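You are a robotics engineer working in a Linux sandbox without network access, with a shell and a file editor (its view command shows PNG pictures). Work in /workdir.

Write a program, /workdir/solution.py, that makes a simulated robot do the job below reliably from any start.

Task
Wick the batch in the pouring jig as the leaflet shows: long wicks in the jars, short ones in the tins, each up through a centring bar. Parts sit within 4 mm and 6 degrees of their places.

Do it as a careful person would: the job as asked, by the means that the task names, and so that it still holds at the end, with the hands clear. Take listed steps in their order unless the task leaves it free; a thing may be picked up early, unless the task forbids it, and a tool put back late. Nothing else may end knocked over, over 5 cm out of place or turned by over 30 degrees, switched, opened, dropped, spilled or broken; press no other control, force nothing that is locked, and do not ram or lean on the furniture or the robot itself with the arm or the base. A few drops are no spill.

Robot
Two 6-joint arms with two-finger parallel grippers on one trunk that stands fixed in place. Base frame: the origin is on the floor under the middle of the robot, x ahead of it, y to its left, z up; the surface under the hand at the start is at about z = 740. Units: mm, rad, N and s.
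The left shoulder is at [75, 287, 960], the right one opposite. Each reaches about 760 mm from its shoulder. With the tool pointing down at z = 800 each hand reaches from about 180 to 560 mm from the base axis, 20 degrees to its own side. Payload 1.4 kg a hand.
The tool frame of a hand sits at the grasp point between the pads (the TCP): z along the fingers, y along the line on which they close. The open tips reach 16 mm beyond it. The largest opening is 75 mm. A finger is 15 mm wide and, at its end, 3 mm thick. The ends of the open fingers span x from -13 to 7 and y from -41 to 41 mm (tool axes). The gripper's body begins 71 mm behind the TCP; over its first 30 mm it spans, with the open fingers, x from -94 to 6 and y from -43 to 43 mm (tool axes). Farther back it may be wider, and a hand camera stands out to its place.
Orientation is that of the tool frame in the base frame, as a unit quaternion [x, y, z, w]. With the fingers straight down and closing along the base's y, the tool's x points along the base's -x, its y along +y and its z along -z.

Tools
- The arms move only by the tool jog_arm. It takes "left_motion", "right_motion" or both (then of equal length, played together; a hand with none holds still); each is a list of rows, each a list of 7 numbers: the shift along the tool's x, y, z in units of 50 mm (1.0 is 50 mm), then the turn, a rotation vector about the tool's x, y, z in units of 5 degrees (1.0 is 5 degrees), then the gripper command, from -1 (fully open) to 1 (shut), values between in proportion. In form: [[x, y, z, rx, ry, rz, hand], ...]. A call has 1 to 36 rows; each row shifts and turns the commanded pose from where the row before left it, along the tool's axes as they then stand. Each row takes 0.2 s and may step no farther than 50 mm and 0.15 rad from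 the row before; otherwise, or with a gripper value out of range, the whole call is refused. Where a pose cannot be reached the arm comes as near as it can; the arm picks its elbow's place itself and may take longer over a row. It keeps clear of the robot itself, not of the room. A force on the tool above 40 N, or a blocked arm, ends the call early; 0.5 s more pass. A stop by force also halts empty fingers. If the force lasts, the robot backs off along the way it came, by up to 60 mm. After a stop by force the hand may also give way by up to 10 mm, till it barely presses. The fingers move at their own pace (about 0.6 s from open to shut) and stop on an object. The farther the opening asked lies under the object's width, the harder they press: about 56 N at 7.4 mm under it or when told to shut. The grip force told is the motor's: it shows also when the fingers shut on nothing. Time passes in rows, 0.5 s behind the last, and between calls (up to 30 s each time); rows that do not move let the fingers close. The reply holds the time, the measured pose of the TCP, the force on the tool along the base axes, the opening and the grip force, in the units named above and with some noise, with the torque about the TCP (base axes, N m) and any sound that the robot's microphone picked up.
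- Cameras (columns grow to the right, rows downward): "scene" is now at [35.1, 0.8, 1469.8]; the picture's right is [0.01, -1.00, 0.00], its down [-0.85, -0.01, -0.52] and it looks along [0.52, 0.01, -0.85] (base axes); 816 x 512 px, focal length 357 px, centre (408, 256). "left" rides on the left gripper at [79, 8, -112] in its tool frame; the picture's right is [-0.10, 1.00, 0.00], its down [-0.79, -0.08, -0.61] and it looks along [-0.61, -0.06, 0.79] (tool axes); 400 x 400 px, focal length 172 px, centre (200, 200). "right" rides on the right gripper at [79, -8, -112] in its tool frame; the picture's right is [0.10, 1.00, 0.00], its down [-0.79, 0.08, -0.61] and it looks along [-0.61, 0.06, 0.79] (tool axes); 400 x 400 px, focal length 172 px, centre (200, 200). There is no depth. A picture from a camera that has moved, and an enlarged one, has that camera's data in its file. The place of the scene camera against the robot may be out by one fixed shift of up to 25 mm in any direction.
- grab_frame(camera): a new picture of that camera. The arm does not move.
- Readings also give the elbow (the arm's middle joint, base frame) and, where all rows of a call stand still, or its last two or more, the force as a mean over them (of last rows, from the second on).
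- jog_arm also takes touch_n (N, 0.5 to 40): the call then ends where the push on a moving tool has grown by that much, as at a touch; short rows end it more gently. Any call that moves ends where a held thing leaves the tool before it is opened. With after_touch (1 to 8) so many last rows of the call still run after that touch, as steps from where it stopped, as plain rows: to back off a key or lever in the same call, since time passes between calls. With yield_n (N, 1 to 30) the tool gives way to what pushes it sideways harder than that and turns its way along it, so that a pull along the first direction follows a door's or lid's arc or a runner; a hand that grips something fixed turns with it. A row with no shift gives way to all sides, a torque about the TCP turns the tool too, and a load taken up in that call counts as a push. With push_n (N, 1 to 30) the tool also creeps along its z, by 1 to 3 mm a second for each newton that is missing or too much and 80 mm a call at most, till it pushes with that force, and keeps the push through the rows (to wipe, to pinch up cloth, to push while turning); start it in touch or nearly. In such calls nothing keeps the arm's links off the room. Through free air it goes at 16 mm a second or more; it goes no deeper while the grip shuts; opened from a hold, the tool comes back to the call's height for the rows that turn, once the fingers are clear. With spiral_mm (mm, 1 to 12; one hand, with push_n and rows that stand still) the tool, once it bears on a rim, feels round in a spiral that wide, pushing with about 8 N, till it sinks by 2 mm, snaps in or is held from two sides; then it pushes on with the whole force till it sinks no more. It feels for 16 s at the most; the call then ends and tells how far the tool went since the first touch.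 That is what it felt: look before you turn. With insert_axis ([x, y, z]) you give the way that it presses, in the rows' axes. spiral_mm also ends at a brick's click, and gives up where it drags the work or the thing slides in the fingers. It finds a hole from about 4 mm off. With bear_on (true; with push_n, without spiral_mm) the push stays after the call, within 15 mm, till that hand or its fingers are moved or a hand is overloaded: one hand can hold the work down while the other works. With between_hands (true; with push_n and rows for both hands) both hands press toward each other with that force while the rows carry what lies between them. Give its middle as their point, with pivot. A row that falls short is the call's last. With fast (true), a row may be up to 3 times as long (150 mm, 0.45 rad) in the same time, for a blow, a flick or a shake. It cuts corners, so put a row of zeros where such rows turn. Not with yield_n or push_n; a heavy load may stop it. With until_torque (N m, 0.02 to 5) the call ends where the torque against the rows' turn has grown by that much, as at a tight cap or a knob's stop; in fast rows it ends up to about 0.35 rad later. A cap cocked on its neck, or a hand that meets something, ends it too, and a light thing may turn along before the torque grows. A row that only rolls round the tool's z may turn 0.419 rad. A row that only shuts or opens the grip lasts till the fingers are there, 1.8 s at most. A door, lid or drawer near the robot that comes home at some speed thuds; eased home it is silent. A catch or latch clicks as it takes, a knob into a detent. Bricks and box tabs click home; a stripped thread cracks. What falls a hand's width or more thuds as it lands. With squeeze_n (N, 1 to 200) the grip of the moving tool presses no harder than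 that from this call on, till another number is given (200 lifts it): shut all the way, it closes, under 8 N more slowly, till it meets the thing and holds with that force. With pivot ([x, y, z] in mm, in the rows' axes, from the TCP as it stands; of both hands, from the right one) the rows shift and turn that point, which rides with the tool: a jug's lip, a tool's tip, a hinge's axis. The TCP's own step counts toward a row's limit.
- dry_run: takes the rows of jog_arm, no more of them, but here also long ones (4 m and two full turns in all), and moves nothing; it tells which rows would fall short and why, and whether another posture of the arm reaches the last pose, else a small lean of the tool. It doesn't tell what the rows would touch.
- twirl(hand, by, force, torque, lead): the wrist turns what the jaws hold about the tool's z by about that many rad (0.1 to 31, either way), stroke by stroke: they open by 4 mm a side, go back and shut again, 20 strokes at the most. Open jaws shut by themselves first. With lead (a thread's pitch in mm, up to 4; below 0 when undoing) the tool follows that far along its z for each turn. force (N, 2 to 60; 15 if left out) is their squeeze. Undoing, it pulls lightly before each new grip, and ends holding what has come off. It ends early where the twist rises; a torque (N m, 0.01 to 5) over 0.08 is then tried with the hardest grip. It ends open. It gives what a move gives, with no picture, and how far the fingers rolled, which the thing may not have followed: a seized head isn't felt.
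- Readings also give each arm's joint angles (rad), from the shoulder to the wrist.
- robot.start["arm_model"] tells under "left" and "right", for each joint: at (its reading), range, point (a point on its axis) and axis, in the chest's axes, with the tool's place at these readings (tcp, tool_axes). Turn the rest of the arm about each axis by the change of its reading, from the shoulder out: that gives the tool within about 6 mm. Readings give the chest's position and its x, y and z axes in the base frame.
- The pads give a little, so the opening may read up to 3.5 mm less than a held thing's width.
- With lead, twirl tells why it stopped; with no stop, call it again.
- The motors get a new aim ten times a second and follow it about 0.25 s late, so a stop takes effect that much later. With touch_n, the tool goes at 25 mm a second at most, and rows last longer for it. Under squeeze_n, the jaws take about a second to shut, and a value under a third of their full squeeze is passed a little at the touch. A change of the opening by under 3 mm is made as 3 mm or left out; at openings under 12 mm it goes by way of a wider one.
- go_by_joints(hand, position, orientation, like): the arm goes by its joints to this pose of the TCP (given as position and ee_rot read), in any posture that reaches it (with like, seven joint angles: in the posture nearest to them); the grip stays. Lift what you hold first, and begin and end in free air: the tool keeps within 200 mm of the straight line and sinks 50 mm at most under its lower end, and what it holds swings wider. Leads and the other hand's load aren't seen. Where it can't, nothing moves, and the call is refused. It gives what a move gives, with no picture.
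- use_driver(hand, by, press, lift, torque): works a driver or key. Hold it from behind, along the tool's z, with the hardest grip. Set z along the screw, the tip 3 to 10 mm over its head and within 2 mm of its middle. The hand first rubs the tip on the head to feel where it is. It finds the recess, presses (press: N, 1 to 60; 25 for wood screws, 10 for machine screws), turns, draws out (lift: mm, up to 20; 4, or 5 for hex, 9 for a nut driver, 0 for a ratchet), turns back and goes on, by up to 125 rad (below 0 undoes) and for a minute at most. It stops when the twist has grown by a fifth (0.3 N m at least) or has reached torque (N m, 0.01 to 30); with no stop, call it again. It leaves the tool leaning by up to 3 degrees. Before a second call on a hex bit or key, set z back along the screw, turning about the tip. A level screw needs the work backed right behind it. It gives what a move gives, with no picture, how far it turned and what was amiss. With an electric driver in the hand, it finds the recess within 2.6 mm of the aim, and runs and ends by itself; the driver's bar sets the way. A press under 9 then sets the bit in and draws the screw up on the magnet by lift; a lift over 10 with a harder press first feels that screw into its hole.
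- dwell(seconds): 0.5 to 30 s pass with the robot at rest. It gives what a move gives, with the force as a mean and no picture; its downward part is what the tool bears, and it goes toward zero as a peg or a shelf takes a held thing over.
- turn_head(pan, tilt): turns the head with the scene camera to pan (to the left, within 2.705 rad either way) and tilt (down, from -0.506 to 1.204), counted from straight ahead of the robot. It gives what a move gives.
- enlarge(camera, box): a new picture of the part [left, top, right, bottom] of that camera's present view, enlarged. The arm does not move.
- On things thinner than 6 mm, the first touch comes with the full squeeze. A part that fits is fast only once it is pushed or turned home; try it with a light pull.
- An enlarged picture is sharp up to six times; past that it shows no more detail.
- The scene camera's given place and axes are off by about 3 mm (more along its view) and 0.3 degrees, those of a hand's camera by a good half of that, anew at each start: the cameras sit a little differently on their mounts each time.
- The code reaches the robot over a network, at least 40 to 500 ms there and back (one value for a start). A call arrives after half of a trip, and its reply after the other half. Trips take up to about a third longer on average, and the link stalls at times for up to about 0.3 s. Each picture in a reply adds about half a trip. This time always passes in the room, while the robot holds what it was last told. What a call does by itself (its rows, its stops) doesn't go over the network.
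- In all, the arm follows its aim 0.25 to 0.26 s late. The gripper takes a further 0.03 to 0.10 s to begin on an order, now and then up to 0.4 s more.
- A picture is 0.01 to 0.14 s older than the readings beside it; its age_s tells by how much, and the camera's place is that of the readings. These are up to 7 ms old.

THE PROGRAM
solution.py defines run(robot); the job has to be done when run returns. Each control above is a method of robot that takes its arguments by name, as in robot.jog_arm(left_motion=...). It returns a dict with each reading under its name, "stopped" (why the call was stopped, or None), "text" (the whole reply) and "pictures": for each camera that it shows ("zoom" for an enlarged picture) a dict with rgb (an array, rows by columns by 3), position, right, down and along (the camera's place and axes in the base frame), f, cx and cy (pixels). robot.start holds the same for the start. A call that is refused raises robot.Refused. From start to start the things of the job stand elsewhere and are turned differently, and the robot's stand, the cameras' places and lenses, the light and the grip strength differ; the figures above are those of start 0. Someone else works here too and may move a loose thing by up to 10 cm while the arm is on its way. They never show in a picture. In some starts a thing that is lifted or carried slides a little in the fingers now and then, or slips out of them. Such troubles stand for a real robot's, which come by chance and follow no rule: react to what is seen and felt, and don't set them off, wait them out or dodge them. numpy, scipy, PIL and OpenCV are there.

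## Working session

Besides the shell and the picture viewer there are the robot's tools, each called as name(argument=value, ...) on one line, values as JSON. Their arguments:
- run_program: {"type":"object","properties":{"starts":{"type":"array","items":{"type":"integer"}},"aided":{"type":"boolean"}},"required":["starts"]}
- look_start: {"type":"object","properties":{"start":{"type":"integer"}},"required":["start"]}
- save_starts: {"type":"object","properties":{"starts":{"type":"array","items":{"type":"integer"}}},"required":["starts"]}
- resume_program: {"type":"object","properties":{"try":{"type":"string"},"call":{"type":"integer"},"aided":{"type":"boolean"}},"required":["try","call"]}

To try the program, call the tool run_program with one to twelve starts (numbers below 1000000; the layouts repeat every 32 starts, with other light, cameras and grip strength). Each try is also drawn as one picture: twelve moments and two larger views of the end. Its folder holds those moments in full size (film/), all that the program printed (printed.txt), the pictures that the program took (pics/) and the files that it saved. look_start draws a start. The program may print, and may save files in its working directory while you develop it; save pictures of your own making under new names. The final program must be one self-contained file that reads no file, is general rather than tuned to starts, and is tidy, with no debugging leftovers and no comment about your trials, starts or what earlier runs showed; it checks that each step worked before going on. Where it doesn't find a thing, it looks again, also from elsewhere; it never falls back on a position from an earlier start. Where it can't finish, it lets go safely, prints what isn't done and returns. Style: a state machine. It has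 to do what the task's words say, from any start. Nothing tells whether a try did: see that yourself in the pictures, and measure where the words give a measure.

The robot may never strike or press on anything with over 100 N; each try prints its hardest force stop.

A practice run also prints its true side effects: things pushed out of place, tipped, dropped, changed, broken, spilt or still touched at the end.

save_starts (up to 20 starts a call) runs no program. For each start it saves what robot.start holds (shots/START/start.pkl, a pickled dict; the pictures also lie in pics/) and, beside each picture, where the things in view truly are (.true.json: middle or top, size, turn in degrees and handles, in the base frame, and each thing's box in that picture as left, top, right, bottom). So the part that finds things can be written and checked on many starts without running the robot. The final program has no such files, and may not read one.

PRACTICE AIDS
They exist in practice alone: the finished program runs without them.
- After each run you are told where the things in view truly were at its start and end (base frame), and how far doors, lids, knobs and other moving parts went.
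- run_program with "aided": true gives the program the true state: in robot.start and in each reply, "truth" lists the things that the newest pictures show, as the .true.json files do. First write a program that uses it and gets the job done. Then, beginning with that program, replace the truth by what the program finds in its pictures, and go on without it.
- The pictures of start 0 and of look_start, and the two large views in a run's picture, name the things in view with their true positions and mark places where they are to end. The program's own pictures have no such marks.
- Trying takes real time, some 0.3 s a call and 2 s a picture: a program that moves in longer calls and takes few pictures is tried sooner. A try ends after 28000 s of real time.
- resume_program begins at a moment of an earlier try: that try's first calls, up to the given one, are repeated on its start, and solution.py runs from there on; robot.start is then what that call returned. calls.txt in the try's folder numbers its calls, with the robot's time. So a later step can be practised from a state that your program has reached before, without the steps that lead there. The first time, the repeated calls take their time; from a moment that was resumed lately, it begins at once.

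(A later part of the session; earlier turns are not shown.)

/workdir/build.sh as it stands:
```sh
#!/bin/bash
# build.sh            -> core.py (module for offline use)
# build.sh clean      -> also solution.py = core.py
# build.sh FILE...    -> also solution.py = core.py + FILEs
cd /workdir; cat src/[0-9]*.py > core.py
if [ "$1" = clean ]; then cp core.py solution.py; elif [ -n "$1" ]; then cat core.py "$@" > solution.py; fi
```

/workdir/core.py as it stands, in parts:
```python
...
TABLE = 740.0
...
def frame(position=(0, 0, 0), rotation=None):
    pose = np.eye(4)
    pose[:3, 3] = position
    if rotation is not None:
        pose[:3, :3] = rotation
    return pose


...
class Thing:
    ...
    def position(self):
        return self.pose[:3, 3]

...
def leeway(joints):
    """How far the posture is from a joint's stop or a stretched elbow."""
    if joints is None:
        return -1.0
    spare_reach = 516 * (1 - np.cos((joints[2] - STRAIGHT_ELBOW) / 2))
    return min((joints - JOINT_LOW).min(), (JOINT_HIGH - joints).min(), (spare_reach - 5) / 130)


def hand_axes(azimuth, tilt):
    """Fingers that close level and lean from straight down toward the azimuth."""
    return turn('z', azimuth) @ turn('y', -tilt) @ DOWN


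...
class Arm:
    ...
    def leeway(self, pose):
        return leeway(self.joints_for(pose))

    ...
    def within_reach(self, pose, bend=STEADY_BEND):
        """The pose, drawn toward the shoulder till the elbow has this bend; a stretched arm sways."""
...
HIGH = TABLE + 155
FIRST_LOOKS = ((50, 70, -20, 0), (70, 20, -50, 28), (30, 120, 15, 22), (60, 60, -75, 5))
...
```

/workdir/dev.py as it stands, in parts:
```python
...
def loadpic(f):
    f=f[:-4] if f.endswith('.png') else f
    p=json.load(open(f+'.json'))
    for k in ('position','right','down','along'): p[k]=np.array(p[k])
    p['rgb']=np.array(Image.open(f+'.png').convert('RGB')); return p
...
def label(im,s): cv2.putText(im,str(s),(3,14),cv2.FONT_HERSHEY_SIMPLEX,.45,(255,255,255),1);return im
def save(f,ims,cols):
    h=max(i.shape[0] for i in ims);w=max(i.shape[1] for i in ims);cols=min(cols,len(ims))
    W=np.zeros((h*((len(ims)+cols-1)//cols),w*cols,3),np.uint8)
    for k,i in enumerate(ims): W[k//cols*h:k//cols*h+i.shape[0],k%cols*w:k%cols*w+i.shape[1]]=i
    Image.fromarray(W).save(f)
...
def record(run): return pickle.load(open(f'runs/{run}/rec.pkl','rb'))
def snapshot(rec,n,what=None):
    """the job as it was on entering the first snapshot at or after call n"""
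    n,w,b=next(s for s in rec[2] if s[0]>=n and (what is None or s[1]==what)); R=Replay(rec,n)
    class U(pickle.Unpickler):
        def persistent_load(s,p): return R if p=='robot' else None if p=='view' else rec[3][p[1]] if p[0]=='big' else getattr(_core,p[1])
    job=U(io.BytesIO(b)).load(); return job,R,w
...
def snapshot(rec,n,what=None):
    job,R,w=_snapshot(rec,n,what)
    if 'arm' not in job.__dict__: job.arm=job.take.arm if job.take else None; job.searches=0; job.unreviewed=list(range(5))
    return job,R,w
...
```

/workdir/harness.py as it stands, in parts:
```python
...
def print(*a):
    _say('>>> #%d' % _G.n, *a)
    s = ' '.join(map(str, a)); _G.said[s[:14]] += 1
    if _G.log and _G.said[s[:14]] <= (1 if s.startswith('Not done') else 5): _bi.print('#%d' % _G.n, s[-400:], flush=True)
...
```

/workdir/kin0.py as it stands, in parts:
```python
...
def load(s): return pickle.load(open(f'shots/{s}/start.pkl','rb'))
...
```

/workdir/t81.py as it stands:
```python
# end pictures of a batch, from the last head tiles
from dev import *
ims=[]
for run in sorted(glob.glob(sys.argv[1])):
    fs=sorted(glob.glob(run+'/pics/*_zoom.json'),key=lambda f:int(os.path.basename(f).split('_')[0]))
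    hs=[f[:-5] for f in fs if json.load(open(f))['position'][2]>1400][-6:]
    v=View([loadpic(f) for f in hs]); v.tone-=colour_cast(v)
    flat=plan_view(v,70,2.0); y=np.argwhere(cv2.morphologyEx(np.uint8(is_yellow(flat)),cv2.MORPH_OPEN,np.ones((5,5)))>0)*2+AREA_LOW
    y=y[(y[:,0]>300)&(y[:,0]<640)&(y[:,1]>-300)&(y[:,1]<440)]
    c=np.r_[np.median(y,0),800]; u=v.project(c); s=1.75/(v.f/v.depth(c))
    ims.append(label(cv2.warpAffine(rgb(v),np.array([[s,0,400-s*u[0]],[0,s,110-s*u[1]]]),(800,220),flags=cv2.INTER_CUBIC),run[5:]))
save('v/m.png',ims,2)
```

```bash
cd /workdir && export OMP_NUM_THREADS=1 OPENBLAS_NUM_THREADS=1 && cat t41.py; ./build.sh && awk 'length>120' src/*.py; cat > t95.py <<'E'
# calibration looks per arm, old and new margin
from dev import *
for d in sorted(glob.glob('runs/029_*')+glob.glob('runs/030_*')):
    rec=record(d[5:]); job,R,_=snapshot(rec,0,'calibrate'); row=[]
    for arm in job.arms:
        s=''
        for back, aside, azimuth, tilt in FIRST_LOOKS:
            want=job.jig.pose @ frame([-back, arm.side * aside, HIGH + 25 - TABLE], hand_axes(*np.radians([arm.side * azimuth, tilt])))
            p=arm.within_reach(want); s+=' %4d%s'%(np.linalg.norm(p[:3,3]-want[:3,3]),' ' if arm.leeway(p)>0.05 else 'x')
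        row.append(s)
    print(d[5:],job.jig.position[:2].round(),' |'.join(row))
E
python t95.py
```

```text
# smoke test: replay a record through solution.py till the calls part ways
from dev import *
import solution as S
S._say=lambda *a: print(' '.join(map(str,a))[-600:])
S.run(Replay(record(sys.argv[1])))
029_start202 [379. 110.]     0     0     0     0  |    0     0     0     0 
029_start215 [491. 121.]     0     0     0     0  |   73x    0     0    53 
029_start217 [425. -18.]     0     0     0     0  |    0     0     0     0 
029_start218 [392.  21.]     0     0     0     0  |    0     0     0     0 
029_start219 [392. -26.]     0     0     0     0  |    0     0     0     0 
029_start220 [388. -69.]     0     0     0     0  |    0     0     0     0 
029_start221 [385. -19.]     0     0     0     0  |    0     0     0     0 
029_start222 [426.  82.]     0     0     0     0  |    9x    0     0     0 
029_start223 [423. -30.]     0     0     0     0  |    0     0     0     0 
029_start224 [468.  26.]     0     0     0     0  |   17     0     0     0 
029_start225 [446. -29.]     0     0     0     0  |    0     0     0     0 
029_start226 [373.  25.]     0     0     0     0  |    0     0     0     0 
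030_start227 [432. 131.]     0     0     0     0  |   45x    0     0    29 
030_start228 [373.  30.]     0     0     0     0  |    0     0     0     0 
030_start229 [450. 123.]     0     0     0     0  |   41     0     0    21 
030_start230 [419. 168.]     0     0     0     0  |   69x    0     0    57 
030_start231 [385.  61.]     0     0     0     0  |    0     0     0     0 
030_start232 [427.  79.]     0     0     0     0  |    6x    0     0     0 
030_start233 [392. -86.]     0     0     0     0  |    0     0     0     0 
030_start234 [389. 114.]     0     0     0     0  |    0x    0     0     0 
030_start235 [427. 126.]     0     0     0     0  |   41x    0     0    25 
030_start236 [441. -81.]     8x    0     0     0  |    0     0     0     0 
030_start237 [439.  76.]     0     0     0     0  |    6x    0     0     0 
030_start247 [496. 109.]     0     0     0     0  |   65x    0     0    45 
```

```bash
cd /workdir && export OMP_NUM_THREADS=1 OPENBLAS_NUM_THREADS=1 && ./build.sh harness.py && timeout 200 python t41.py 029_start218 2>&1 | tail -4 | cut -c1-300; rm -rf src_v28; cp -r src src_v28; ./build.sh clean && cp solution.py solution_v28.py && python -c "import solution" && wc -l solution.py && tail -5 solution.py && grep -n -i -E "truth|open\(|pickle|harness|inject" solution.py
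```

```text
                              ^^^^^^^^
AssertionError: (594, 'grab_frame', 'jog_arm')

>>> #595 END t=1007 real 82 cpu 85
2095 solution.py
        return State.DONE


def run(robot):
    Job(robot).run()
```

run_program(starts=[238,239,240,241,242,243,244,245,246,279,248,249])

```text
start 238: the program ran to its end; ended at 1118 s after 803 calls; force stops 0; side effects: none; picture: runs/031_start238/film.png
truly, at the start (base frame, mm): amber jar middle [518.0, 331.0, 774.0], turned 18.0 degrees; long wick middle [307.0, -205.0, 789.0], turned -119.0 degrees; centring bar middle [527.0, 220.0, 748.0], turned 78.0 degrees; low tin middle [488.0, 15.0, 760.0], turned 2.0 degrees; short wick middle [455.0, 230.0, 775.0], turned -120.0 degrees; centring bar middle [228.0, 143.0, 748.0], turned -108.0 degrees; amber jar middle [565.0, 121.0, 774.0], turned 92.0 degrees; long wick middle [363.0, -186.0, 789.0], turned -115.0 degrees; centring bar middle [232.0, 298.0, 748.0], turned 99.0 degrees; low tin middle [240.0, -160.0, 760.0], turned -12.0 degrees; short wick middle [434.0, 298.0, 775.0], turned 25.0 degrees; centring bar middle [272.0, 5.0, 748.0], turned 17.0 degrees; amber jar middle [467.0, -116.0, 774.0], turned 78.0 degrees; long wick middle [471.0, -216.0, 789.0], turned -111.0 degrees; centring bar middle [242.0, -60.0, 748.0], turned -31.0 degrees; rotor vane middle [384.0, -304.0, 764.0], turned 90.0 degrees
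truly, at the end (base frame, mm): amber jar middle [384.0, 230.0, 787.0], turned 180.0 degrees; long wick middle [384.0, 231.0, 807.0], turned -4.0 degrees; centring bar middle [384.0, -9.0, 795.0], turned -180.0 degrees; low tin middle [386.0, 150.0, 773.0], turned 178.0 degrees; short wick middle [385.0, 149.0, 793.0], turned 135.0 degrees; centring bar middle [385.0, 230.0, 823.0], turned 180.0 degrees; amber jar middle [384.0, 70.0, 787.0], turned 62.0 degrees; long wick middle [384.0, 70.0, 807.0], turned -66.0 degrees; centring bar middle [386.0, 150.0, 795.0], turned 180.0 degrees; low tin middle [384.0, -10.0, 773.0], turned 62.0 degrees; short wick middle [385.0, -10.0, 793.0], turned 162.0 degrees; centring bar middle [384.0, 69.0, 823.0], turned 179.0 degrees; amber jar middle [386.0, -90.0, 787.0], turned 91.0 degrees; long wick middle [386.0, -89.0, 807.0], turned -81.0 degrees; centring bar middle [385.0, -90.0, 823.0], turned 0.0 degrees; rotor hub middle [290.0, -440.0, 755.0], turned -90.0 degrees
Trying again: the jar was caught on its way down
Trying again: the jar was caught on its way down
Trying again: the jar was caught on its way down
Trying again: the jar was caught on its way down
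Trying again: the jar did not come down into its place

start 239: the program ran to its end; ended at 1285 s after 817 calls; force stops 0; side effects: none; picture: runs/031_start239/film.png
truly, at the start (base frame, mm): amber jar middle [620.0, 175.0, 774.0], turned 161.0 degrees; long wick middle [410.0, -242.0, 789.0], turned -124.0 degrees; centring bar middle [421.0, 226.0, 748.0], turned -81.0 degrees; low tin middle [588.0, -18.0, 760.0], turned -59.0 degrees; short wick middle [314.0, 290.0, 775.0], turned 144.0 degrees; centring bar middle [359.0, 154.0, 748.0], turned 18.0 degrees; amber jar middle [464.0, 320.0, 774.0], turned 70.0 degrees; long wick middle [409.0, -166.0, 789.0], turned -98.0 degrees; centring bar middle [382.0, 63.0, 748.0], turned 30.0 degrees; low tin middle [583.0, -182.0, 760.0], turned -121.0 degrees; short wick middle [607.0, 75.0, 775.0], turned -19.0 degrees; centring bar middle [308.0, -52.0, 748.0], turned 75.0 degrees; amber jar middle [613.0, 262.0, 774.0], turned 85.0 degrees; long wick middle [492.0, -276.0, 789.0], turned -80.0 degrees; centring bar middle [346.0, -190.0, 748.0], turned 98.0 degrees; rotor hub middle [390.0, -490.0, 755.0], turned -90.0 degrees
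truly, at the end (base frame, mm): amber jar middle [485.0, -141.0, 787.0], turned 99.0 degrees; centring bar middle [485.0, 180.0, 823.0], turned 180.0 degrees; low tin middle [485.0, -60.0, 773.0], turned -88.0 degrees; short wick middle [484.0, 101.0, 793.0], turned 162.0 degrees; centring bar middle [485.0, 20.0, 823.0], turned 0.0 degrees; amber jar middle [484.0, 180.0, 787.0], turned 40.0 degrees; long wick middle [484.0, 179.0, 807.0], turned 137.0 degrees; centring bar middle [484.0, 100.0, 795.0], turned 0.0 degrees; low tin middle [484.0, 100.0, 773.0], turned -75.0 degrees; centring bar middle [484.0, -61.0, 795.0], turned 0.0 degrees; amber jar middle [484.0, 20.0, 787.0], turned 40.0 degrees; centring bar middle [485.0, -140.0, 823.0], turned 0.0 degrees; rotor hub middle [390.0, -490.0, 755.0], turned -90.0 degrees; rotor vane middle [484.0, -472.0, 764.0], turned -90.0 degrees; rotor vane middle [484.0, -354.0, 764.0], turned 90.0 degrees; carousel base middle [500.0, -655.0, 757.0], turned -90.0 degrees
Setback: the tin or a thing near it is not where it was
Setback: the jar has left the fingers

start 240: the program ran to its end; ended at 982 s after 624 calls; force stops 0; side effects: none; picture: runs/031_start240/film.png
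truly, at the start (base frame, mm): amber jar middle [564.0, 160.0, 774.0], turned -23.0 degrees; long wick middle [251.0, -313.0, 789.0], turned -86.0 degrees; centring bar middle [531.0, 43.0, 748.0], turned -4.0 degrees; low tin middle [531.0, -341.0, 760.0], turned 54.0 degrees; short wick middle [304.0, -117.0, 775.0], turned -51.0 degrees; centring bar middle [217.0, 172.0, 748.0], turned 30.0 degrees; amber jar middle [533.0, -164.0, 774.0], turned -175.0 degrees; long wick middle [373.0, -349.0, 789.0], turned -97.0 degrees; centring bar middle [281.0, -15.0, 748.0], turned 7.0 degrees; low tin middle [530.0, -252.0, 760.0], turned 173.0 degrees; short wick middle [491.0, 88.0, 775.0], turned 55.0 degrees; centring bar middle [491.0, -7.0, 748.0], turned -9.0 degrees; amber jar middle [528.0, -83.0, 774.0], turned -84.0 degrees; long wick middle [433.0, -366.0, 789.0], turned -109.0 degrees; centring bar middle [294.0, -287.0, 748.0], turned 78.0 degrees; rotor vane middle [384.0, -454.0, 764.0], turned 90.0 degrees
truly, at the end (base frame, mm): amber jar middle [384.0, 80.0, 787.0], turned -68.0 degrees; long wick middle [385.0, -80.0, 807.0], turned 12.0 degrees; centring bar middle [383.0, -79.0, 823.0], turned 0.0 degrees; low tin middle [385.0, 0.0, 773.0], turned 98.0 degrees; short wick middle [385.0, -160.0, 793.0], turned 100.0 degrees; centring bar middle [385.0, 80.0, 823.0], turned 0.0 degrees; amber jar middle [385.0, -240.0, 787.0], turned -160.0 degrees; centring bar middle [385.0, 0.0, 795.0], turned -180.0 degrees; low tin middle [384.0, -160.0, 773.0], turned 7.0 degrees; short wick middle [385.0, -1.0, 793.0], turned -172.0 degrees; centring bar middle [384.0, -239.0, 823.0], turned 0.0 degrees; amber jar middle [384.0, -80.0, 787.0], turned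 81.0 degrees; centring bar middle [385.0, -160.0, 795.0], turned -180.0 degrees; rotor hub middle [290.0, -590.0, 755.0], turned -90.0 degrees; rotor vane middle [384.0, -572.0, 764.0], turned -90.0 degrees; rotor vane middle [384.0, -454.0, 764.0], turned 90.0 degrees

start 241: the program ran to its end; ended at 1304 s after 805 calls; force stops 0; side effects: none; picture: runs/031_start241/film.png
truly, at the start (base frame, mm): amber jar middle [382.0, 188.0, 774.0], turned 132.0 degrees; long wick middle [606.0, 20.0, 789.0], turned -59.0 degrees; centring bar middle [188.0, 345.0, 748.0], turned 60.0 degrees; low tin middle [635.0, 231.0, 760.0], turned -15.0 degrees; short wick middle [289.0, 489.0, 775.0], turned -32.0 degrees; centring bar middle [239.0, 434.0, 748.0], turned 55.0 degrees; amber jar middle [424.0, 436.0, 774.0], turned 76.0 degrees; long wick middle [626.0, 63.0, 789.0], turned -71.0 degrees; centring bar middle [309.0, 267.0, 748.0], turned -122.0 degrees; low tin middle [554.0, 90.0, 760.0], turned 99.0 degrees; short wick middle [299.0, 345.0, 775.0], turned -84.0 degrees; centring bar middle [453.0, 117.0, 748.0], turned 71.0 degrees; amber jar middle [568.0, 377.0, 774.0], turned 9.0 degrees; long wick middle [779.0, 211.0, 789.0], turned -80.0 degrees; centring bar middle [635.0, -41.0, 748.0], turned 35.0 degrees; leaflet middle [725.0, 514.0, 873.0], turned -46.0 degrees
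truly, at the end (base frame, mm): amber jar middle [357.0, 399.0, 787.0], turned 73.0 degrees; long wick middle [471.0, 286.0, 807.0], turned 83.0 degrees; centring bar middle [583.0, 173.0, 823.0], turned -135.0 degrees; low tin middle [526.0, 229.0, 773.0], turned -30.0 degrees; centring bar middle [470.0, 286.0, 823.0], turned 45.0 degrees; amber jar middle [470.0, 286.0, 787.0], turned 91.0 degrees; centring bar middle [527.0, 228.0, 795.0], turned -135.0 degrees; low tin middle [414.0, 344.0, 773.0], turned 129.0 degrees; short wick middle [527.0, 229.0, 793.0], turned 24.0 degrees; centring bar middle [414.0, 343.0, 795.0], turned -135.0 degrees; amber jar middle [583.0, 173.0, 787.0], turned -20.0 degrees; long wick middle [583.0, 173.0, 807.0], turned 171.0 degrees; centring bar middle [357.0, 400.0, 823.0], turned 46.0 degrees

start 242: the program ran to its end; ended at 896 s after 635 calls; force stops 0; side effects: none; picture: runs/031_start242/film.png
truly, at the start (base frame, mm): amber jar middle [516.0, 177.0, 774.0], turned 103.0 degrees; long wick middle [237.0, -214.0, 789.0], turned -108.0 degrees; centring bar middle [287.0, 158.0, 748.0], turned 153.0 degrees; low tin middle [510.0, 50.0, 760.0], turned -122.0 degrees; centring bar middle [339.0, 80.0, 748.0], turned -4.0 degrees; amber jar middle [608.0, 111.0, 774.0], turned 59.0 degrees; long wick middle [392.0, -299.0, 789.0], turned -73.0 degrees; centring bar middle [307.0, 1.0, 748.0], turned 41.0 degrees; low tin middle [524.0, -146.0, 760.0], turned 6.0 degrees; short wick middle [358.0, 210.0, 775.0], turned 175.0 degrees; centring bar middle [339.0, -58.0, 748.0], turned 3.0 degrees; amber jar middle [555.0, -54.0, 774.0], turned 62.0 degrees; long wick middle [555.0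, -242.0, 789.0], turned -91.0 degrees; centring bar middle [336.0, -193.0, 748.0], turned -176.0 degrees; rotor hub middle [340.0, -540.0, 755.0], turned -90.0 degrees; rotor vane middle [434.0, -522.0, 764.0], turned -90.0 degrees
truly, at the end (base frame, mm): amber jar middle [434.0, 130.0, 787.0], turned 103.0 degrees; long wick middle [435.0, 130.0, 807.0], turned -62.0 degrees; centring bar middle [435.0, 48.0, 795.0], turned 180.0 degrees; low tin middle [435.0, 50.0, 773.0], turned -168.0 degrees; centring bar middle [435.0, 130.0, 823.0], turned 0.0 degrees; amber jar middle [435.0, -30.0, 787.0], turned 28.0 degrees; centring bar middle [435.0, -111.0, 795.0], turned 0.0 degrees; low tin middle [435.0, -110.0, 773.0], turned 21.0 degrees; short wick middle [435.0, 50.0, 793.0], turned 141.0 degrees; centring bar middle [435.0, -30.0, 823.0], turned 0.0 degrees; amber jar middle [435.0, -190.0, 787.0], turned 77.0 degrees; long wick middle [435.0, -30.0, 807.0], turned -62.0 degrees; centring bar middle [435.0, -190.0, 823.0], turned -180.0 degrees; rotor hub middle [340.0, -540.0, 755.0], turned -90.0 degrees; rotor vane middle [434.0, -522.0, 764.0], turned -90.0 degrees; rotor vane middle [434.0, -404.0, 764.0], turned 90.0 degrees

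start 243: the program ran to its end; ended at 866 s after 650 calls; force stops 0; side effects: none; picture: runs/031_start243/film.png
truly, at the start (base frame, mm): amber jar middle [603.0, 198.0, 774.0], turned 160.0 degrees; long wick middle [263.0, -188.0, 789.0], turned -77.0 degrees; centring bar middle [313.0, 120.0, 748.0], turned 35.0 degrees; low tin middle [527.0, -111.0, 760.0], turned 71.0 degrees; short wick middle [297.0, 236.0, 775.0], turned -127.0 degrees; centring bar middle [360.0, 253.0, 748.0], turned -123.0 degrees; amber jar middle [597.0, -298.0, 774.0], turned 125.0 degrees; long wick middle [468.0, -323.0, 789.0], turned -75.0 degrees; centring bar middle [316.0, 30.0, 748.0], turned -103.0 degrees; low tin middle [351.0, -185.0, 760.0], turned 106.0 degrees; short wick middle [459.0, 247.0, 775.0], turned -123.0 degrees; centring bar middle [288.0, -62.0, 748.0], turned -113.0 degrees; amber jar middle [552.0, 20.0, 774.0], turned 44.0 degrees; long wick middle [506.0, -220.0, 789.0], turned -105.0 degrees; centring bar middle [581.0, -196.0, 748.0], turned -159.0 degrees; rotor hub middle [340.0, -540.0, 755.0], turned -90.0 degrees
truly, at the end (base frame, mm): amber jar middle [435.0, 129.0, 787.0], turned 115.0 degrees; long wick middle [434.0, 129.0, 807.0], turned 12.0 degrees; centring bar middle [435.0, 130.0, 823.0], turned 180.0 degrees; low tin middle [435.0, 50.0, 773.0], turned 146.0 degrees; short wick middle [436.0, 50.0, 793.0], turned -129.0 degrees; centring bar middle [435.0, 49.0, 795.0], turned 179.0 degrees; amber jar middle [435.0, -190.0, 787.0], turned 140.0 degrees; centring bar middle [435.0, -191.0, 823.0], turned -180.0 degrees; low tin middle [435.0, -109.0, 773.0], turned -134.0 degrees; short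 wick middle [436.0, -110.0, 793.0], turned -119.0 degrees; centring bar middle [435.0, -110.0, 795.0], turned -179.0 degrees; amber jar middle [435.0, -30.0, 787.0], turned 14.0 degrees; long wick middle [435.0, -29.0, 807.0], turned 138.0 degrees; centring bar middle [435.0, -31.0, 823.0], turned -180.0 degrees; rotor hub middle [340.0, -540.0, 755.0], turned -90.0 degrees; rotor vane middle [434.0, -522.0, 764.0], turned -90.0 degrees
Trying again: the bar did not go over the wick

start 244: the program ran to its end; ended at 1185 s after 690 calls; force stops 0; side effects: none; picture: runs/031_start244/film.png
truly, at the start (base frame, mm): amber jar middle [486.0, -39.0, 774.0], turned -6.0 degrees; long wick middle [315.0, -240.0, 789.0], turned -90.0 degrees; centring bar middle [275.0, 138.0, 748.0], turned 63.0 degrees; low tin middle [562.0, -20.0, 760.0], turned -90.0 degrees; short wick middle [452.0, 155.0, 775.0], turned -92.0 degrees; centring bar middle [230.0, 12.0, 748.0], turned 111.0 degrees; amber jar middle [554.0, 131.0, 774.0], turned 116.0 degrees; long wick middle [475.0, -252.0, 789.0], turned -96.0 degrees; centring bar middle [565.0, 240.0, 748.0], turned 45.0 degrees; low tin middle [232.0, -126.0, 760.0], turned 41.0 degrees; short wick middle [456.0, 204.0, 775.0], turned -75.0 degrees; centring bar middle [211.0, -364.0, 748.0], turned 120.0 degrees; amber jar middle [556.0, -278.0, 774.0], turned -96.0 degrees; long wick middle [550.0, -182.0, 789.0], turned -113.0 degrees; centring bar middle [249.0, -226.0, 748.0], turned 133.0 degrees; rotor vane middle [384.0, -404.0, 764.0], turned 90.0 degrees
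truly, at the end (base frame, mm): amber jar middle [385.0, -191.0, 787.0], turned 8.0 degrees; centring bar middle [386.0, 51.0, 795.0], turned -180.0 degrees; low tin middle [385.0, -110.0, 773.0], turned -105.0 degrees; short wick middle [386.0, 50.0, 793.0], turned -137.0 degrees; centring bar middle [385.0, 131.0, 823.0], turned 180.0 degrees; amber jar middle [384.0, 130.0, 787.0], turned 102.0 degrees; centring bar middle [385.0, -28.0, 823.0], turned 0.0 degrees; low tin middle [386.0, 50.0, 773.0], turned -169.0 degrees; centring bar middle [385.0, -190.0, 823.0], turned 179.0 degrees; amber jar middle [385.0, -30.0, 787.0], turned 145.0 degrees; long wick middle [385.0, 130.0, 807.0], turned 67.0 degrees; centring bar middle [385.0, -110.0, 795.0], turned -180.0 degrees; rotor hub middle [290.0, -540.0, 755.0], turned -90.0 degrees; rotor vane middle [384.0, -522.0, 764.0], turned -90.0 degrees; rotor vane middle [384.0, -404.0, 764.0], turned 90.0 degrees; rotor vane middle [440.0, -522.0, 764.0], turned -90.0 degrees

start 245: the program ran to its end; ended at 948 s after 624 calls; force stops 0; side effects: none; picture: runs/031_start245/film.png
truly, at the start (base frame, mm): amber jar middle [495.0, 178.0, 774.0], turned -11.0 degrees; long wick middle [321.0, -318.0, 789.0], turned -78.0 degrees; centring bar middle [613.0, 136.0, 748.0], turned -90.0 degrees; low tin middle [515.0, -232.0, 760.0], turned -155.0 degrees; short wick middle [260.0, -121.0, 775.0], turned -154.0 degrees; centring bar middle [409.0, 119.0, 748.0], turned -2.0 degrees; amber jar middle [582.0, -114.0, 774.0], turned -62.0 degrees; long wick middle [382.0, -430.0, 789.0], turned -103.0 degrees; centring bar middle [300.0, -241.0, 748.0], turned -29.0 degrees;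 low tin middle [602.0, -280.0, 760.0], turned 107.0 degrees; short wick middle [508.0, -70.0, 775.0], turned -89.0 degrees; centring bar middle [308.0, 7.0, 748.0], turned -25.0 degrees; amber jar middle [572.0, 35.0, 774.0], turned -171.0 degrees; long wick middle [511.0, -326.0, 789.0], turned -77.0 degrees; centring bar middle [575.0, -398.0, 748.0], turned 0.0 degrees; rotor vane middle [434.0, -504.0, 764.0], turned 90.0 degrees
truly, at the end (base frame, mm): amber jar middle [435.0, 31.0, 787.0], turned -41.0 degrees; centring bar middle [435.0, -130.0, 823.0], turned -180.0 degrees; low tin middle [435.0, -210.0, 773.0], turned -49.0 degrees; short wick middle [435.0, -210.0, 793.0], turned -19.0 degrees; centring bar middle [436.0, 32.0, 823.0], turned 0.0 degrees; amber jar middle [434.0, -290.0, 787.0], turned -31.0 degrees; long wick middle [435.0, -129.0, 807.0], turned -57.0 degrees; centring bar middle [434.0, -209.0, 795.0], turned 0.0 degrees; low tin middle [434.0, -51.0, 773.0], turned -90.0 degrees; short wick middle [435.0, -50.0, 793.0], turned 79.0 degrees; centring bar middle [434.0, -51.0, 795.0], turned 179.0 degrees; amber jar middle [435.0, -129.0, 787.0], turned 174.0 degrees; centring bar middle [434.0, -289.0, 823.0], turned 0.0 degrees; rotor hub middle [340.0, -640.0, 755.0], turned -90.0 degrees; rotor vane middle [434.0, -504.0, 764.0], turned 90.0 degrees; rotor vane middle [434.0, -622.0, 764.0], turned -90.0 degrees

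start 246: the program ran to its end; ended at 1176 s after 668 calls; force stops 0; side effects: none; picture: runs/031_start246/film.png
truly, at the start (base frame, mm): amber jar middle [345.0, 211.0, 774.0], turned -129.0 degrees; long wick middle [396.0, -177.0, 789.0], turned -76.0 degrees; centring bar middle [300.0, 363.0, 748.0], turned -44.0 degrees; low tin middle [508.0, -38.0, 760.0], turned 127.0 degrees; short wick middle [564.0, 296.0, 775.0], turned -98.0 degrees; centring bar middle [279.0, 290.0, 748.0], turned -8.0 degrees; amber jar middle [598.0, -70.0, 774.0], turned 17.0 degrees; long wick middle [443.0, -194.0, 789.0], turned -115.0 degrees; centring bar middle [351.0, 126.0, 748.0], turned -14.0 degrees; low tin middle [586.0, -161.0, 760.0], turned 143.0 degrees; short wick middle [551.0, 211.0, 775.0], turned -57.0 degrees; centring bar middle [315.0, 14.0, 748.0], turned 35.0 degrees; amber jar middle [532.0, 56.0, 774.0], turned -109.0 degrees; long wick middle [519.0, -158.0, 789.0], turned -71.0 degrees; centring bar middle [304.0, -139.0, 748.0], turned -49.0 degrees; rotor vane middle [434.0, -304.0, 764.0], turned 90.0 degrees
truly, at the end (base frame, mm): amber jar middle [435.0, 230.0, 787.0], turned -114.0 degrees; long wick middle [435.0, 231.0, 807.0], turned -167.0 degrees; centring bar middle [436.0, 150.0, 795.0], turned 0.0 degrees; low tin middle [435.0, 151.0, 773.0], turned 53.0 degrees; short wick middle [435.0, -11.0, 793.0], turned -1.0 degrees; centring bar middle [435.0, 231.0, 823.0], turned 0.0 degrees; amber jar middle [434.0, -90.0, 787.0], turned 62.0 degrees; long wick middle [435.0, 70.0, 807.0], turned -89.0 degrees; centring bar middle [434.0, 70.0, 823.0], turned 0.0 degrees; low tin middle [434.0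, -10.0, 773.0], turned -99.0 degrees; short wick middle [436.0, 151.0, 793.0], turned -54.0 degrees; centring bar middle [434.0, -10.0, 795.0], turned 0.0 degrees; amber jar middle [434.0, 69.0, 787.0], turned -124.0 degrees; long wick middle [435.0, -90.0, 807.0], turned -53.0 degrees; centring bar middle [435.0, -91.0, 823.0], turned 0.0 degrees; rotor hub middle [340.0, -440.0, 755.0], turned -90.0 degrees

start 279: the program ran to its end; ended at 904 s after 667 calls; force stops 0; side effects: none; picture: runs/031_start279/film.png
truly, at the start (base frame, mm): amber jar middle [600.0, 109.0, 774.0], turned -123.0 degrees; long wick middle [349.0, -117.0, 789.0], turned -104.0 degrees; centring bar middle [389.0, 304.0, 748.0], turned -10.0 degrees; low tin middle [635.0, -1.0, 760.0], turned 69.0 degrees; short wick middle [414.0, 196.0, 775.0], turned -168.0 degrees; centring bar middle [356.0, 195.0, 748.0], turned 58.0 degrees; amber jar middle [651.0, 313.0, 774.0], turned 46.0 degrees; long wick middle [434.0, -120.0, 789.0], turned -76.0 degrees; centring bar middle [350.0, 98.0, 748.0], turned 5.0 degrees; low tin middle [662.0, -93.0, 760.0], turned 95.0 degrees; short wick middle [574.0, 389.0, 775.0], turned 106.0 degrees; centring bar middle [394.0, 8.0, 748.0], turned -34.0 degrees; amber jar middle [563.0, 238.0, 774.0], turned -94.0 degrees; long wick middle [481.0, -139.0, 789.0], turned -72.0 degrees; centring bar middle [391.0, -70.0, 748.0], turned 172.0 degrees; rotor hub middle [390.0, -390.0, 755.0], turned -90.0 degrees
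truly, at the end (base frame, mm): amber jar middle [485.0, 280.0, 787.0], turned -48.0 degrees; long wick middle [484.0, 119.0, 807.0], turned -76.0 degrees; centring bar middle [485.0, 120.0, 823.0], turned 0.0 degrees; low tin middle [486.0, 40.0, 773.0], turned 70.0 degrees; short wick middle [486.0, 200.0, 793.0], turned 25.0 degrees; centring bar middle [485.0, 201.0, 795.0], turned 0.0 degrees; amber jar middle [485.0, -40.0, 787.0], turned 15.0 degrees; long wick middle [485.0, 279.0, 807.0], turned 9.0 degrees; centring bar middle [486.0, 40.0, 795.0], turned 0.0 degrees; low tin middle [485.0, 201.0, 773.0], turned -146.0 degrees; short wick middle [485.0, 40.0, 793.0], turned 62.0 degrees; centring bar middle [485.0, 278.0, 823.0], turned 0.0 degrees; amber jar middle [484.0, 120.0, 787.0], turned -94.0 degrees; long wick middle [484.0, -41.0, 807.0], turned -72.0 degrees; centring bar middle [485.0, -42.0, 823.0], turned 180.0 degrees; rotor hub middle [390.0, -390.0, 755.0], turned -90.0 degrees
Setback: the tin or a thing near it is not where it was

start 248: the program ran to its end; ended at 1081 s after 777 calls; force stops 0; side effects: none; picture: runs/031_start248/film.png
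truly, at the start (base frame, mm): amber jar middle [563.0, 262.0, 774.0], turned -91.0 degrees; long wick middle [381.0, -181.0, 789.0], turned -115.0 degrees; centring bar middle [321.0, 206.0, 748.0], turned -35.0 degrees; low tin middle [534.0, -61.0, 760.0], turned 83.0 degrees; short wick middle [571.0, 97.0, 775.0], turned 97.0 degrees; centring bar middle [260.0, 74.0, 748.0], turned -89.0 degrees; amber jar middle [549.0, 347.0, 774.0], turned 178.0 degrees; long wick middle [502.0, -157.0, 789.0], turned -76.0 degrees; centring bar middle [597.0, 1.0, 748.0], turned 0.0 degrees; low tin middle [610.0, -170.0, 760.0], turned -118.0 degrees; short wick middle [398.0, 352.0, 775.0], turned -68.0 degrees; centring bar middle [322.0, 28.0, 748.0], turned -6.0 degrees; amber jar middle [508.0, 180.0, 774.0], turned 162.0 degrees; long wick middle [625.0, -89.0, 789.0], turned -102.0 degrees; centring bar middle [352.0, -94.0, 748.0], turned -87.0 degrees; rotor hub middle [340.0, -440.0, 755.0], turned -90.0 degrees
truly, at the end (base frame, mm): amber jar middle [435.0, 71.0, 787.0], turned 43.0 degrees; centring bar middle [435.0, 231.0, 823.0], turned 0.0 degrees; low tin middle [435.0, -10.0, 773.0], turned 173.0 degrees; centring bar middle [434.0, 151.0, 795.0], turned 0.0 degrees; amber jar middle [435.0, -89.0, 787.0], turned 133.0 degrees; long wick middle [436.0, -90.0, 807.0], turned -63.0 degrees; centring bar middle [435.0, -10.0, 795.0], turned 180.0 degrees; low tin middle [434.0, 150.0, 773.0], turned -147.0 degrees; centring bar middle [435.0, -89.0, 823.0], turned -180.0 degrees; amber jar middle [434.0, 230.0, 787.0], turned 162.0 degrees; centring bar middle [435.0, 70.0, 823.0], turned 0.0 degrees; rotor hub middle [340.0, -440.0, 755.0],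 turned -90.0 degrees; wax fir tree middle [365.0, -745.0, 768.0], turned -90.0 degrees; rotor vane middle [434.0, -422.0, 764.0], turned -90.0 degrees; carousel base middle [450.0, -605.0, 757.0], turned -90.0 degrees; rotor vane middle [490.0, -422.0, 764.0], turned -90.0 degrees
Setback: the tin or a thing near it is not where it was
Trying again: the bar did not go over the wick

start 249: the program ran to its end; ended at 1124 s after 702 calls; force stops 0; side effects: none; picture: runs/031_start249/film.png
truly, at the start (base frame, mm): amber jar middle [515.0, 241.0, 774.0], turned 64.0 degrees; long wick middle [245.0, -262.0, 789.0], turned -70.0 degrees; centring bar middle [355.0, 139.0, 748.0], turned 122.0 degrees; low tin middle [534.0, -182.0, 760.0], turned -62.0 degrees; short wick middle [250.0, 235.0, 775.0], turned -55.0 degrees; centring bar middle [268.0, 74.0, 748.0], turned -8.0 degrees; amber jar middle [514.0, 147.0, 774.0], turned 96.0 degrees; long wick middle [470.0, -326.0, 789.0], turned -96.0 degrees; centring bar middle [333.0, -31.0, 748.0], turned -13.0 degrees; low tin middle [536.0, -7.0, 760.0], turned 168.0 degrees; short wick middle [351.0, 245.0, 775.0], turned -36.0 degrees; centring bar middle [304.0, -95.0, 748.0], turned 7.0 degrees; amber jar middle [638.0, 167.0, 774.0], turned -90.0 degrees; long wick middle [578.0, -283.0, 789.0], turned -68.0 degrees; centring bar middle [310.0, -239.0, 748.0], turned 100.0 degrees; rotor vane middle [434.0, -404.0, 764.0], turned 90.0 degrees
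truly, at the end (base frame, mm): amber jar middle [434.0, -30.0, 787.0], turned -176.0 degrees; long wick middle [435.0, -190.0, 807.0], turned 68.0 degrees; centring bar middle [434.0, -30.0, 823.0], turned 1.0 degrees; low tin middle [435.0, -109.0, 773.0], turned -49.0 degrees; short wick middle [436.0, -109.0, 793.0], turned 122.0 degrees; centring bar middle [434.0, 129.0, 823.0], turned -1.0 degrees; amber jar middle [434.0, 130.0, 787.0], turned 96.0 degrees; long wick middle [435.0, -30.0, 807.0], turned -35.0 degrees; centring bar middle [435.0, -190.0, 823.0], turned 0.0 degrees; low tin middle [435.0, 51.0, 773.0], turned 124.0 degrees; centring bar middle [434.0, 50.0, 795.0], turned 0.0 degrees; amber jar middle [435.0, -191.0, 787.0], turned -134.0 degrees; centring bar middle [436.0, -110.0, 795.0], turned 0.0 degrees; rotor hub middle [340.0, -540.0, 755.0], turned -90.0 degrees; rotor vane middle [434.0, -522.0, 764.0], turned -90.0 degrees; rotor vane middle [434.0, -404.0, 764.0], turned 90.0 degrees
```

```bash
cd /workdir && export OMP_NUM_THREADS=1 OPENBLAS_NUM_THREADS=1 && cmp solution.py solution_v28.py && python t81.py 'runs/031_*' && cp v/m.png v/b31.png; cat runs/031_start238/calls.txt | sed -n 1,5p | cut -c1-250; ls runs/031_start238
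```

```text
1 1.9 s go_by_joints
2 3.8 s go_by_joints
3 5.1 s turn_head
4 5.2 s grab_frame
5 6.8 s turn_head
calls.txt
film
film.png
pics
printed.txt
solution.py
```

View /workdir/v/b31.png

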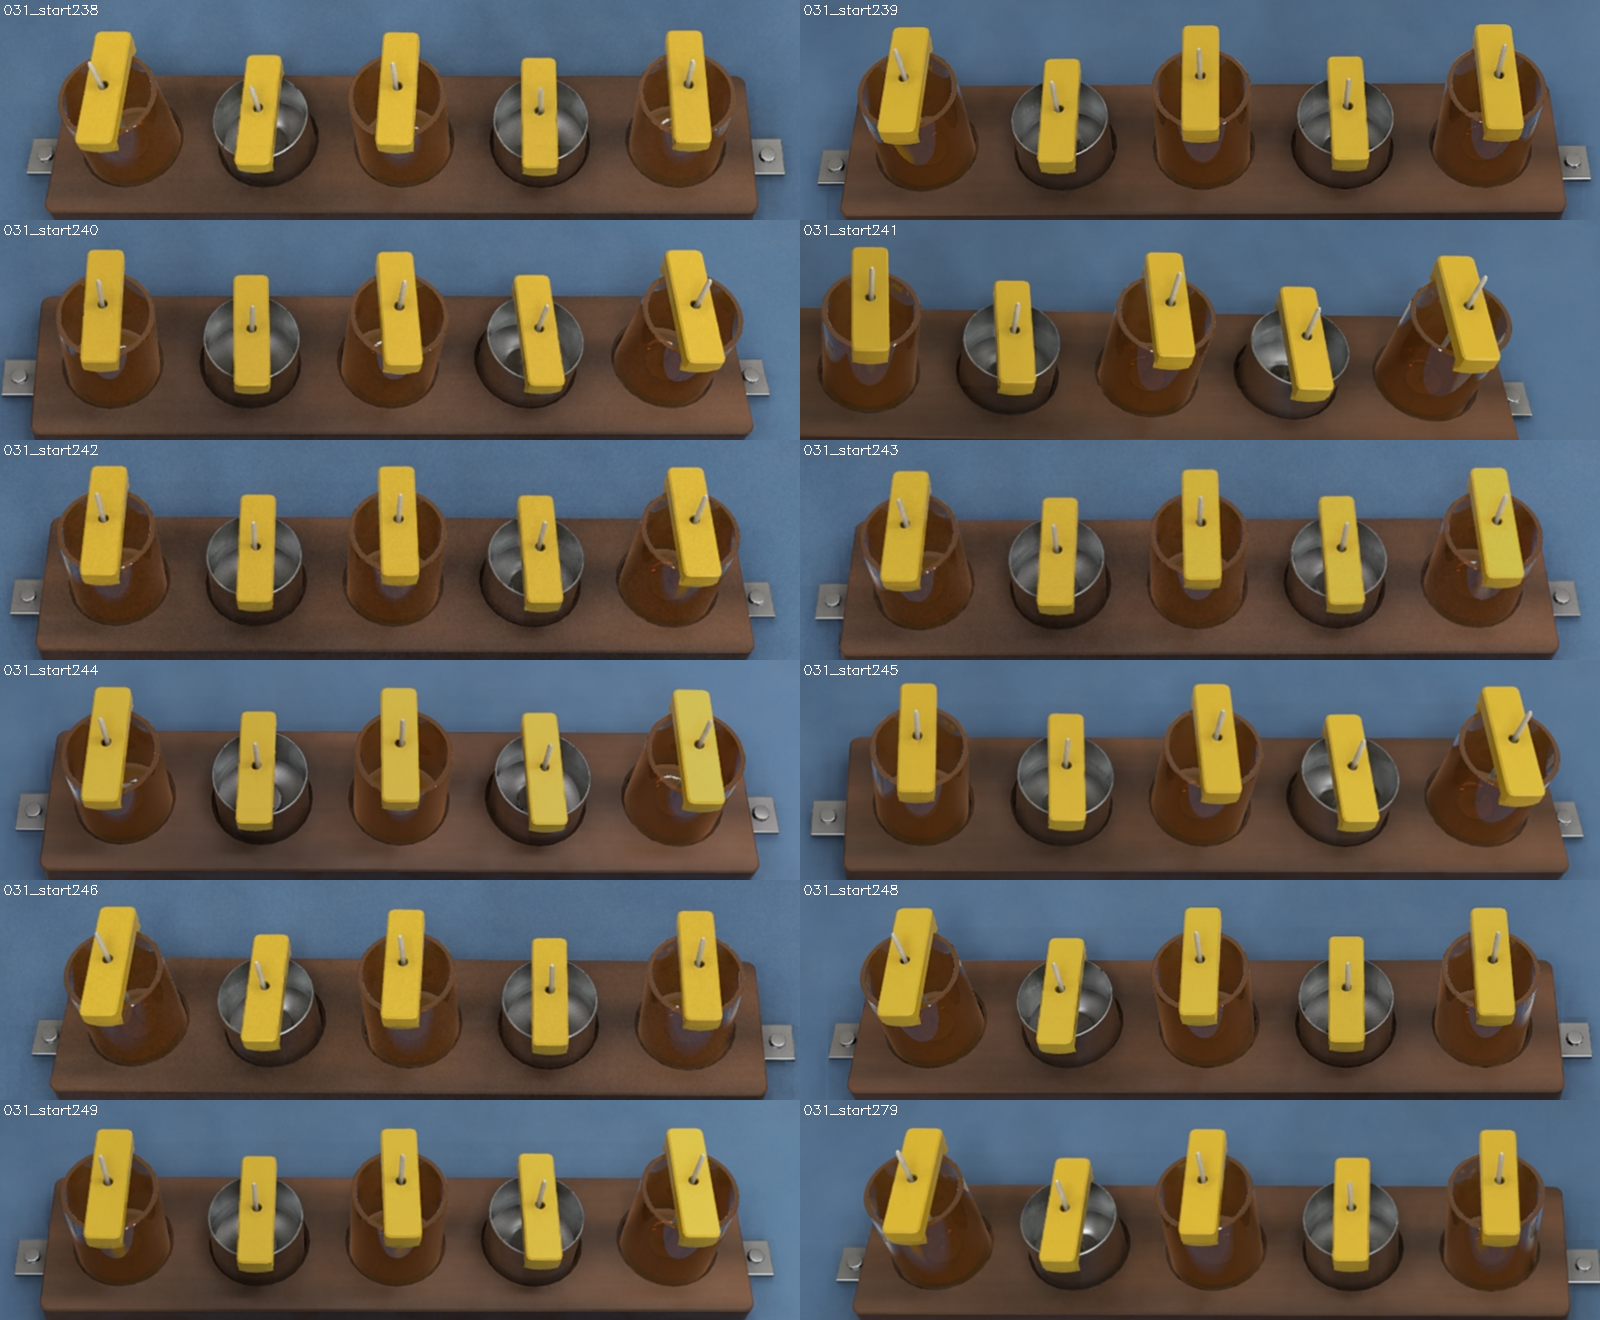

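```bash
cd /workdir && export OMP_NUM_THREADS=1 OPENBLAS_NUM_THREADS=1 && cat runs/031_start238/printed.txt; ls runs/031_start238/pics | sed -n 1,6p; ls runs/031_start238/pics | wc -l; cat > t96.py <<'E'
from dev import *
run=sys.argv[1]; a,b,st=map(int,sys.argv[2:5])
fs=sorted(glob.glob(f'runs/{run}/pics/*_zoom.json'),key=lambda f:int(os.path.basename(f).split('_')[0]))
ims=[]
for f in fs:
    n=int(os.path.basename(f).split('_')[0]); j=json.load(open(f))
    if a<=n<=b and j['position'][2]<1400:
        ims.append(label(cv2.resize(loadpic(f[:-5])['rgb'],(200,200),interpolation=cv2.INTER_AREA),'%d %d %d %d'%(n,*j['position'])))
print(len(ims)); save('v/m.png',ims[::st][:56],8)
E
python t96.py 031_start238 55 210 1
```

```text
Trying again: the jar was caught on its way down
Trying again: the jar was caught on its way down
Trying again: the jar was caught on its way down
Trying again: the jar was caught on its way down
Trying again: the jar did not come down into its place
000_left.json
000_left.png
000_right.json
000_right.png
000_scene.json
000_scene.png
674
30
```

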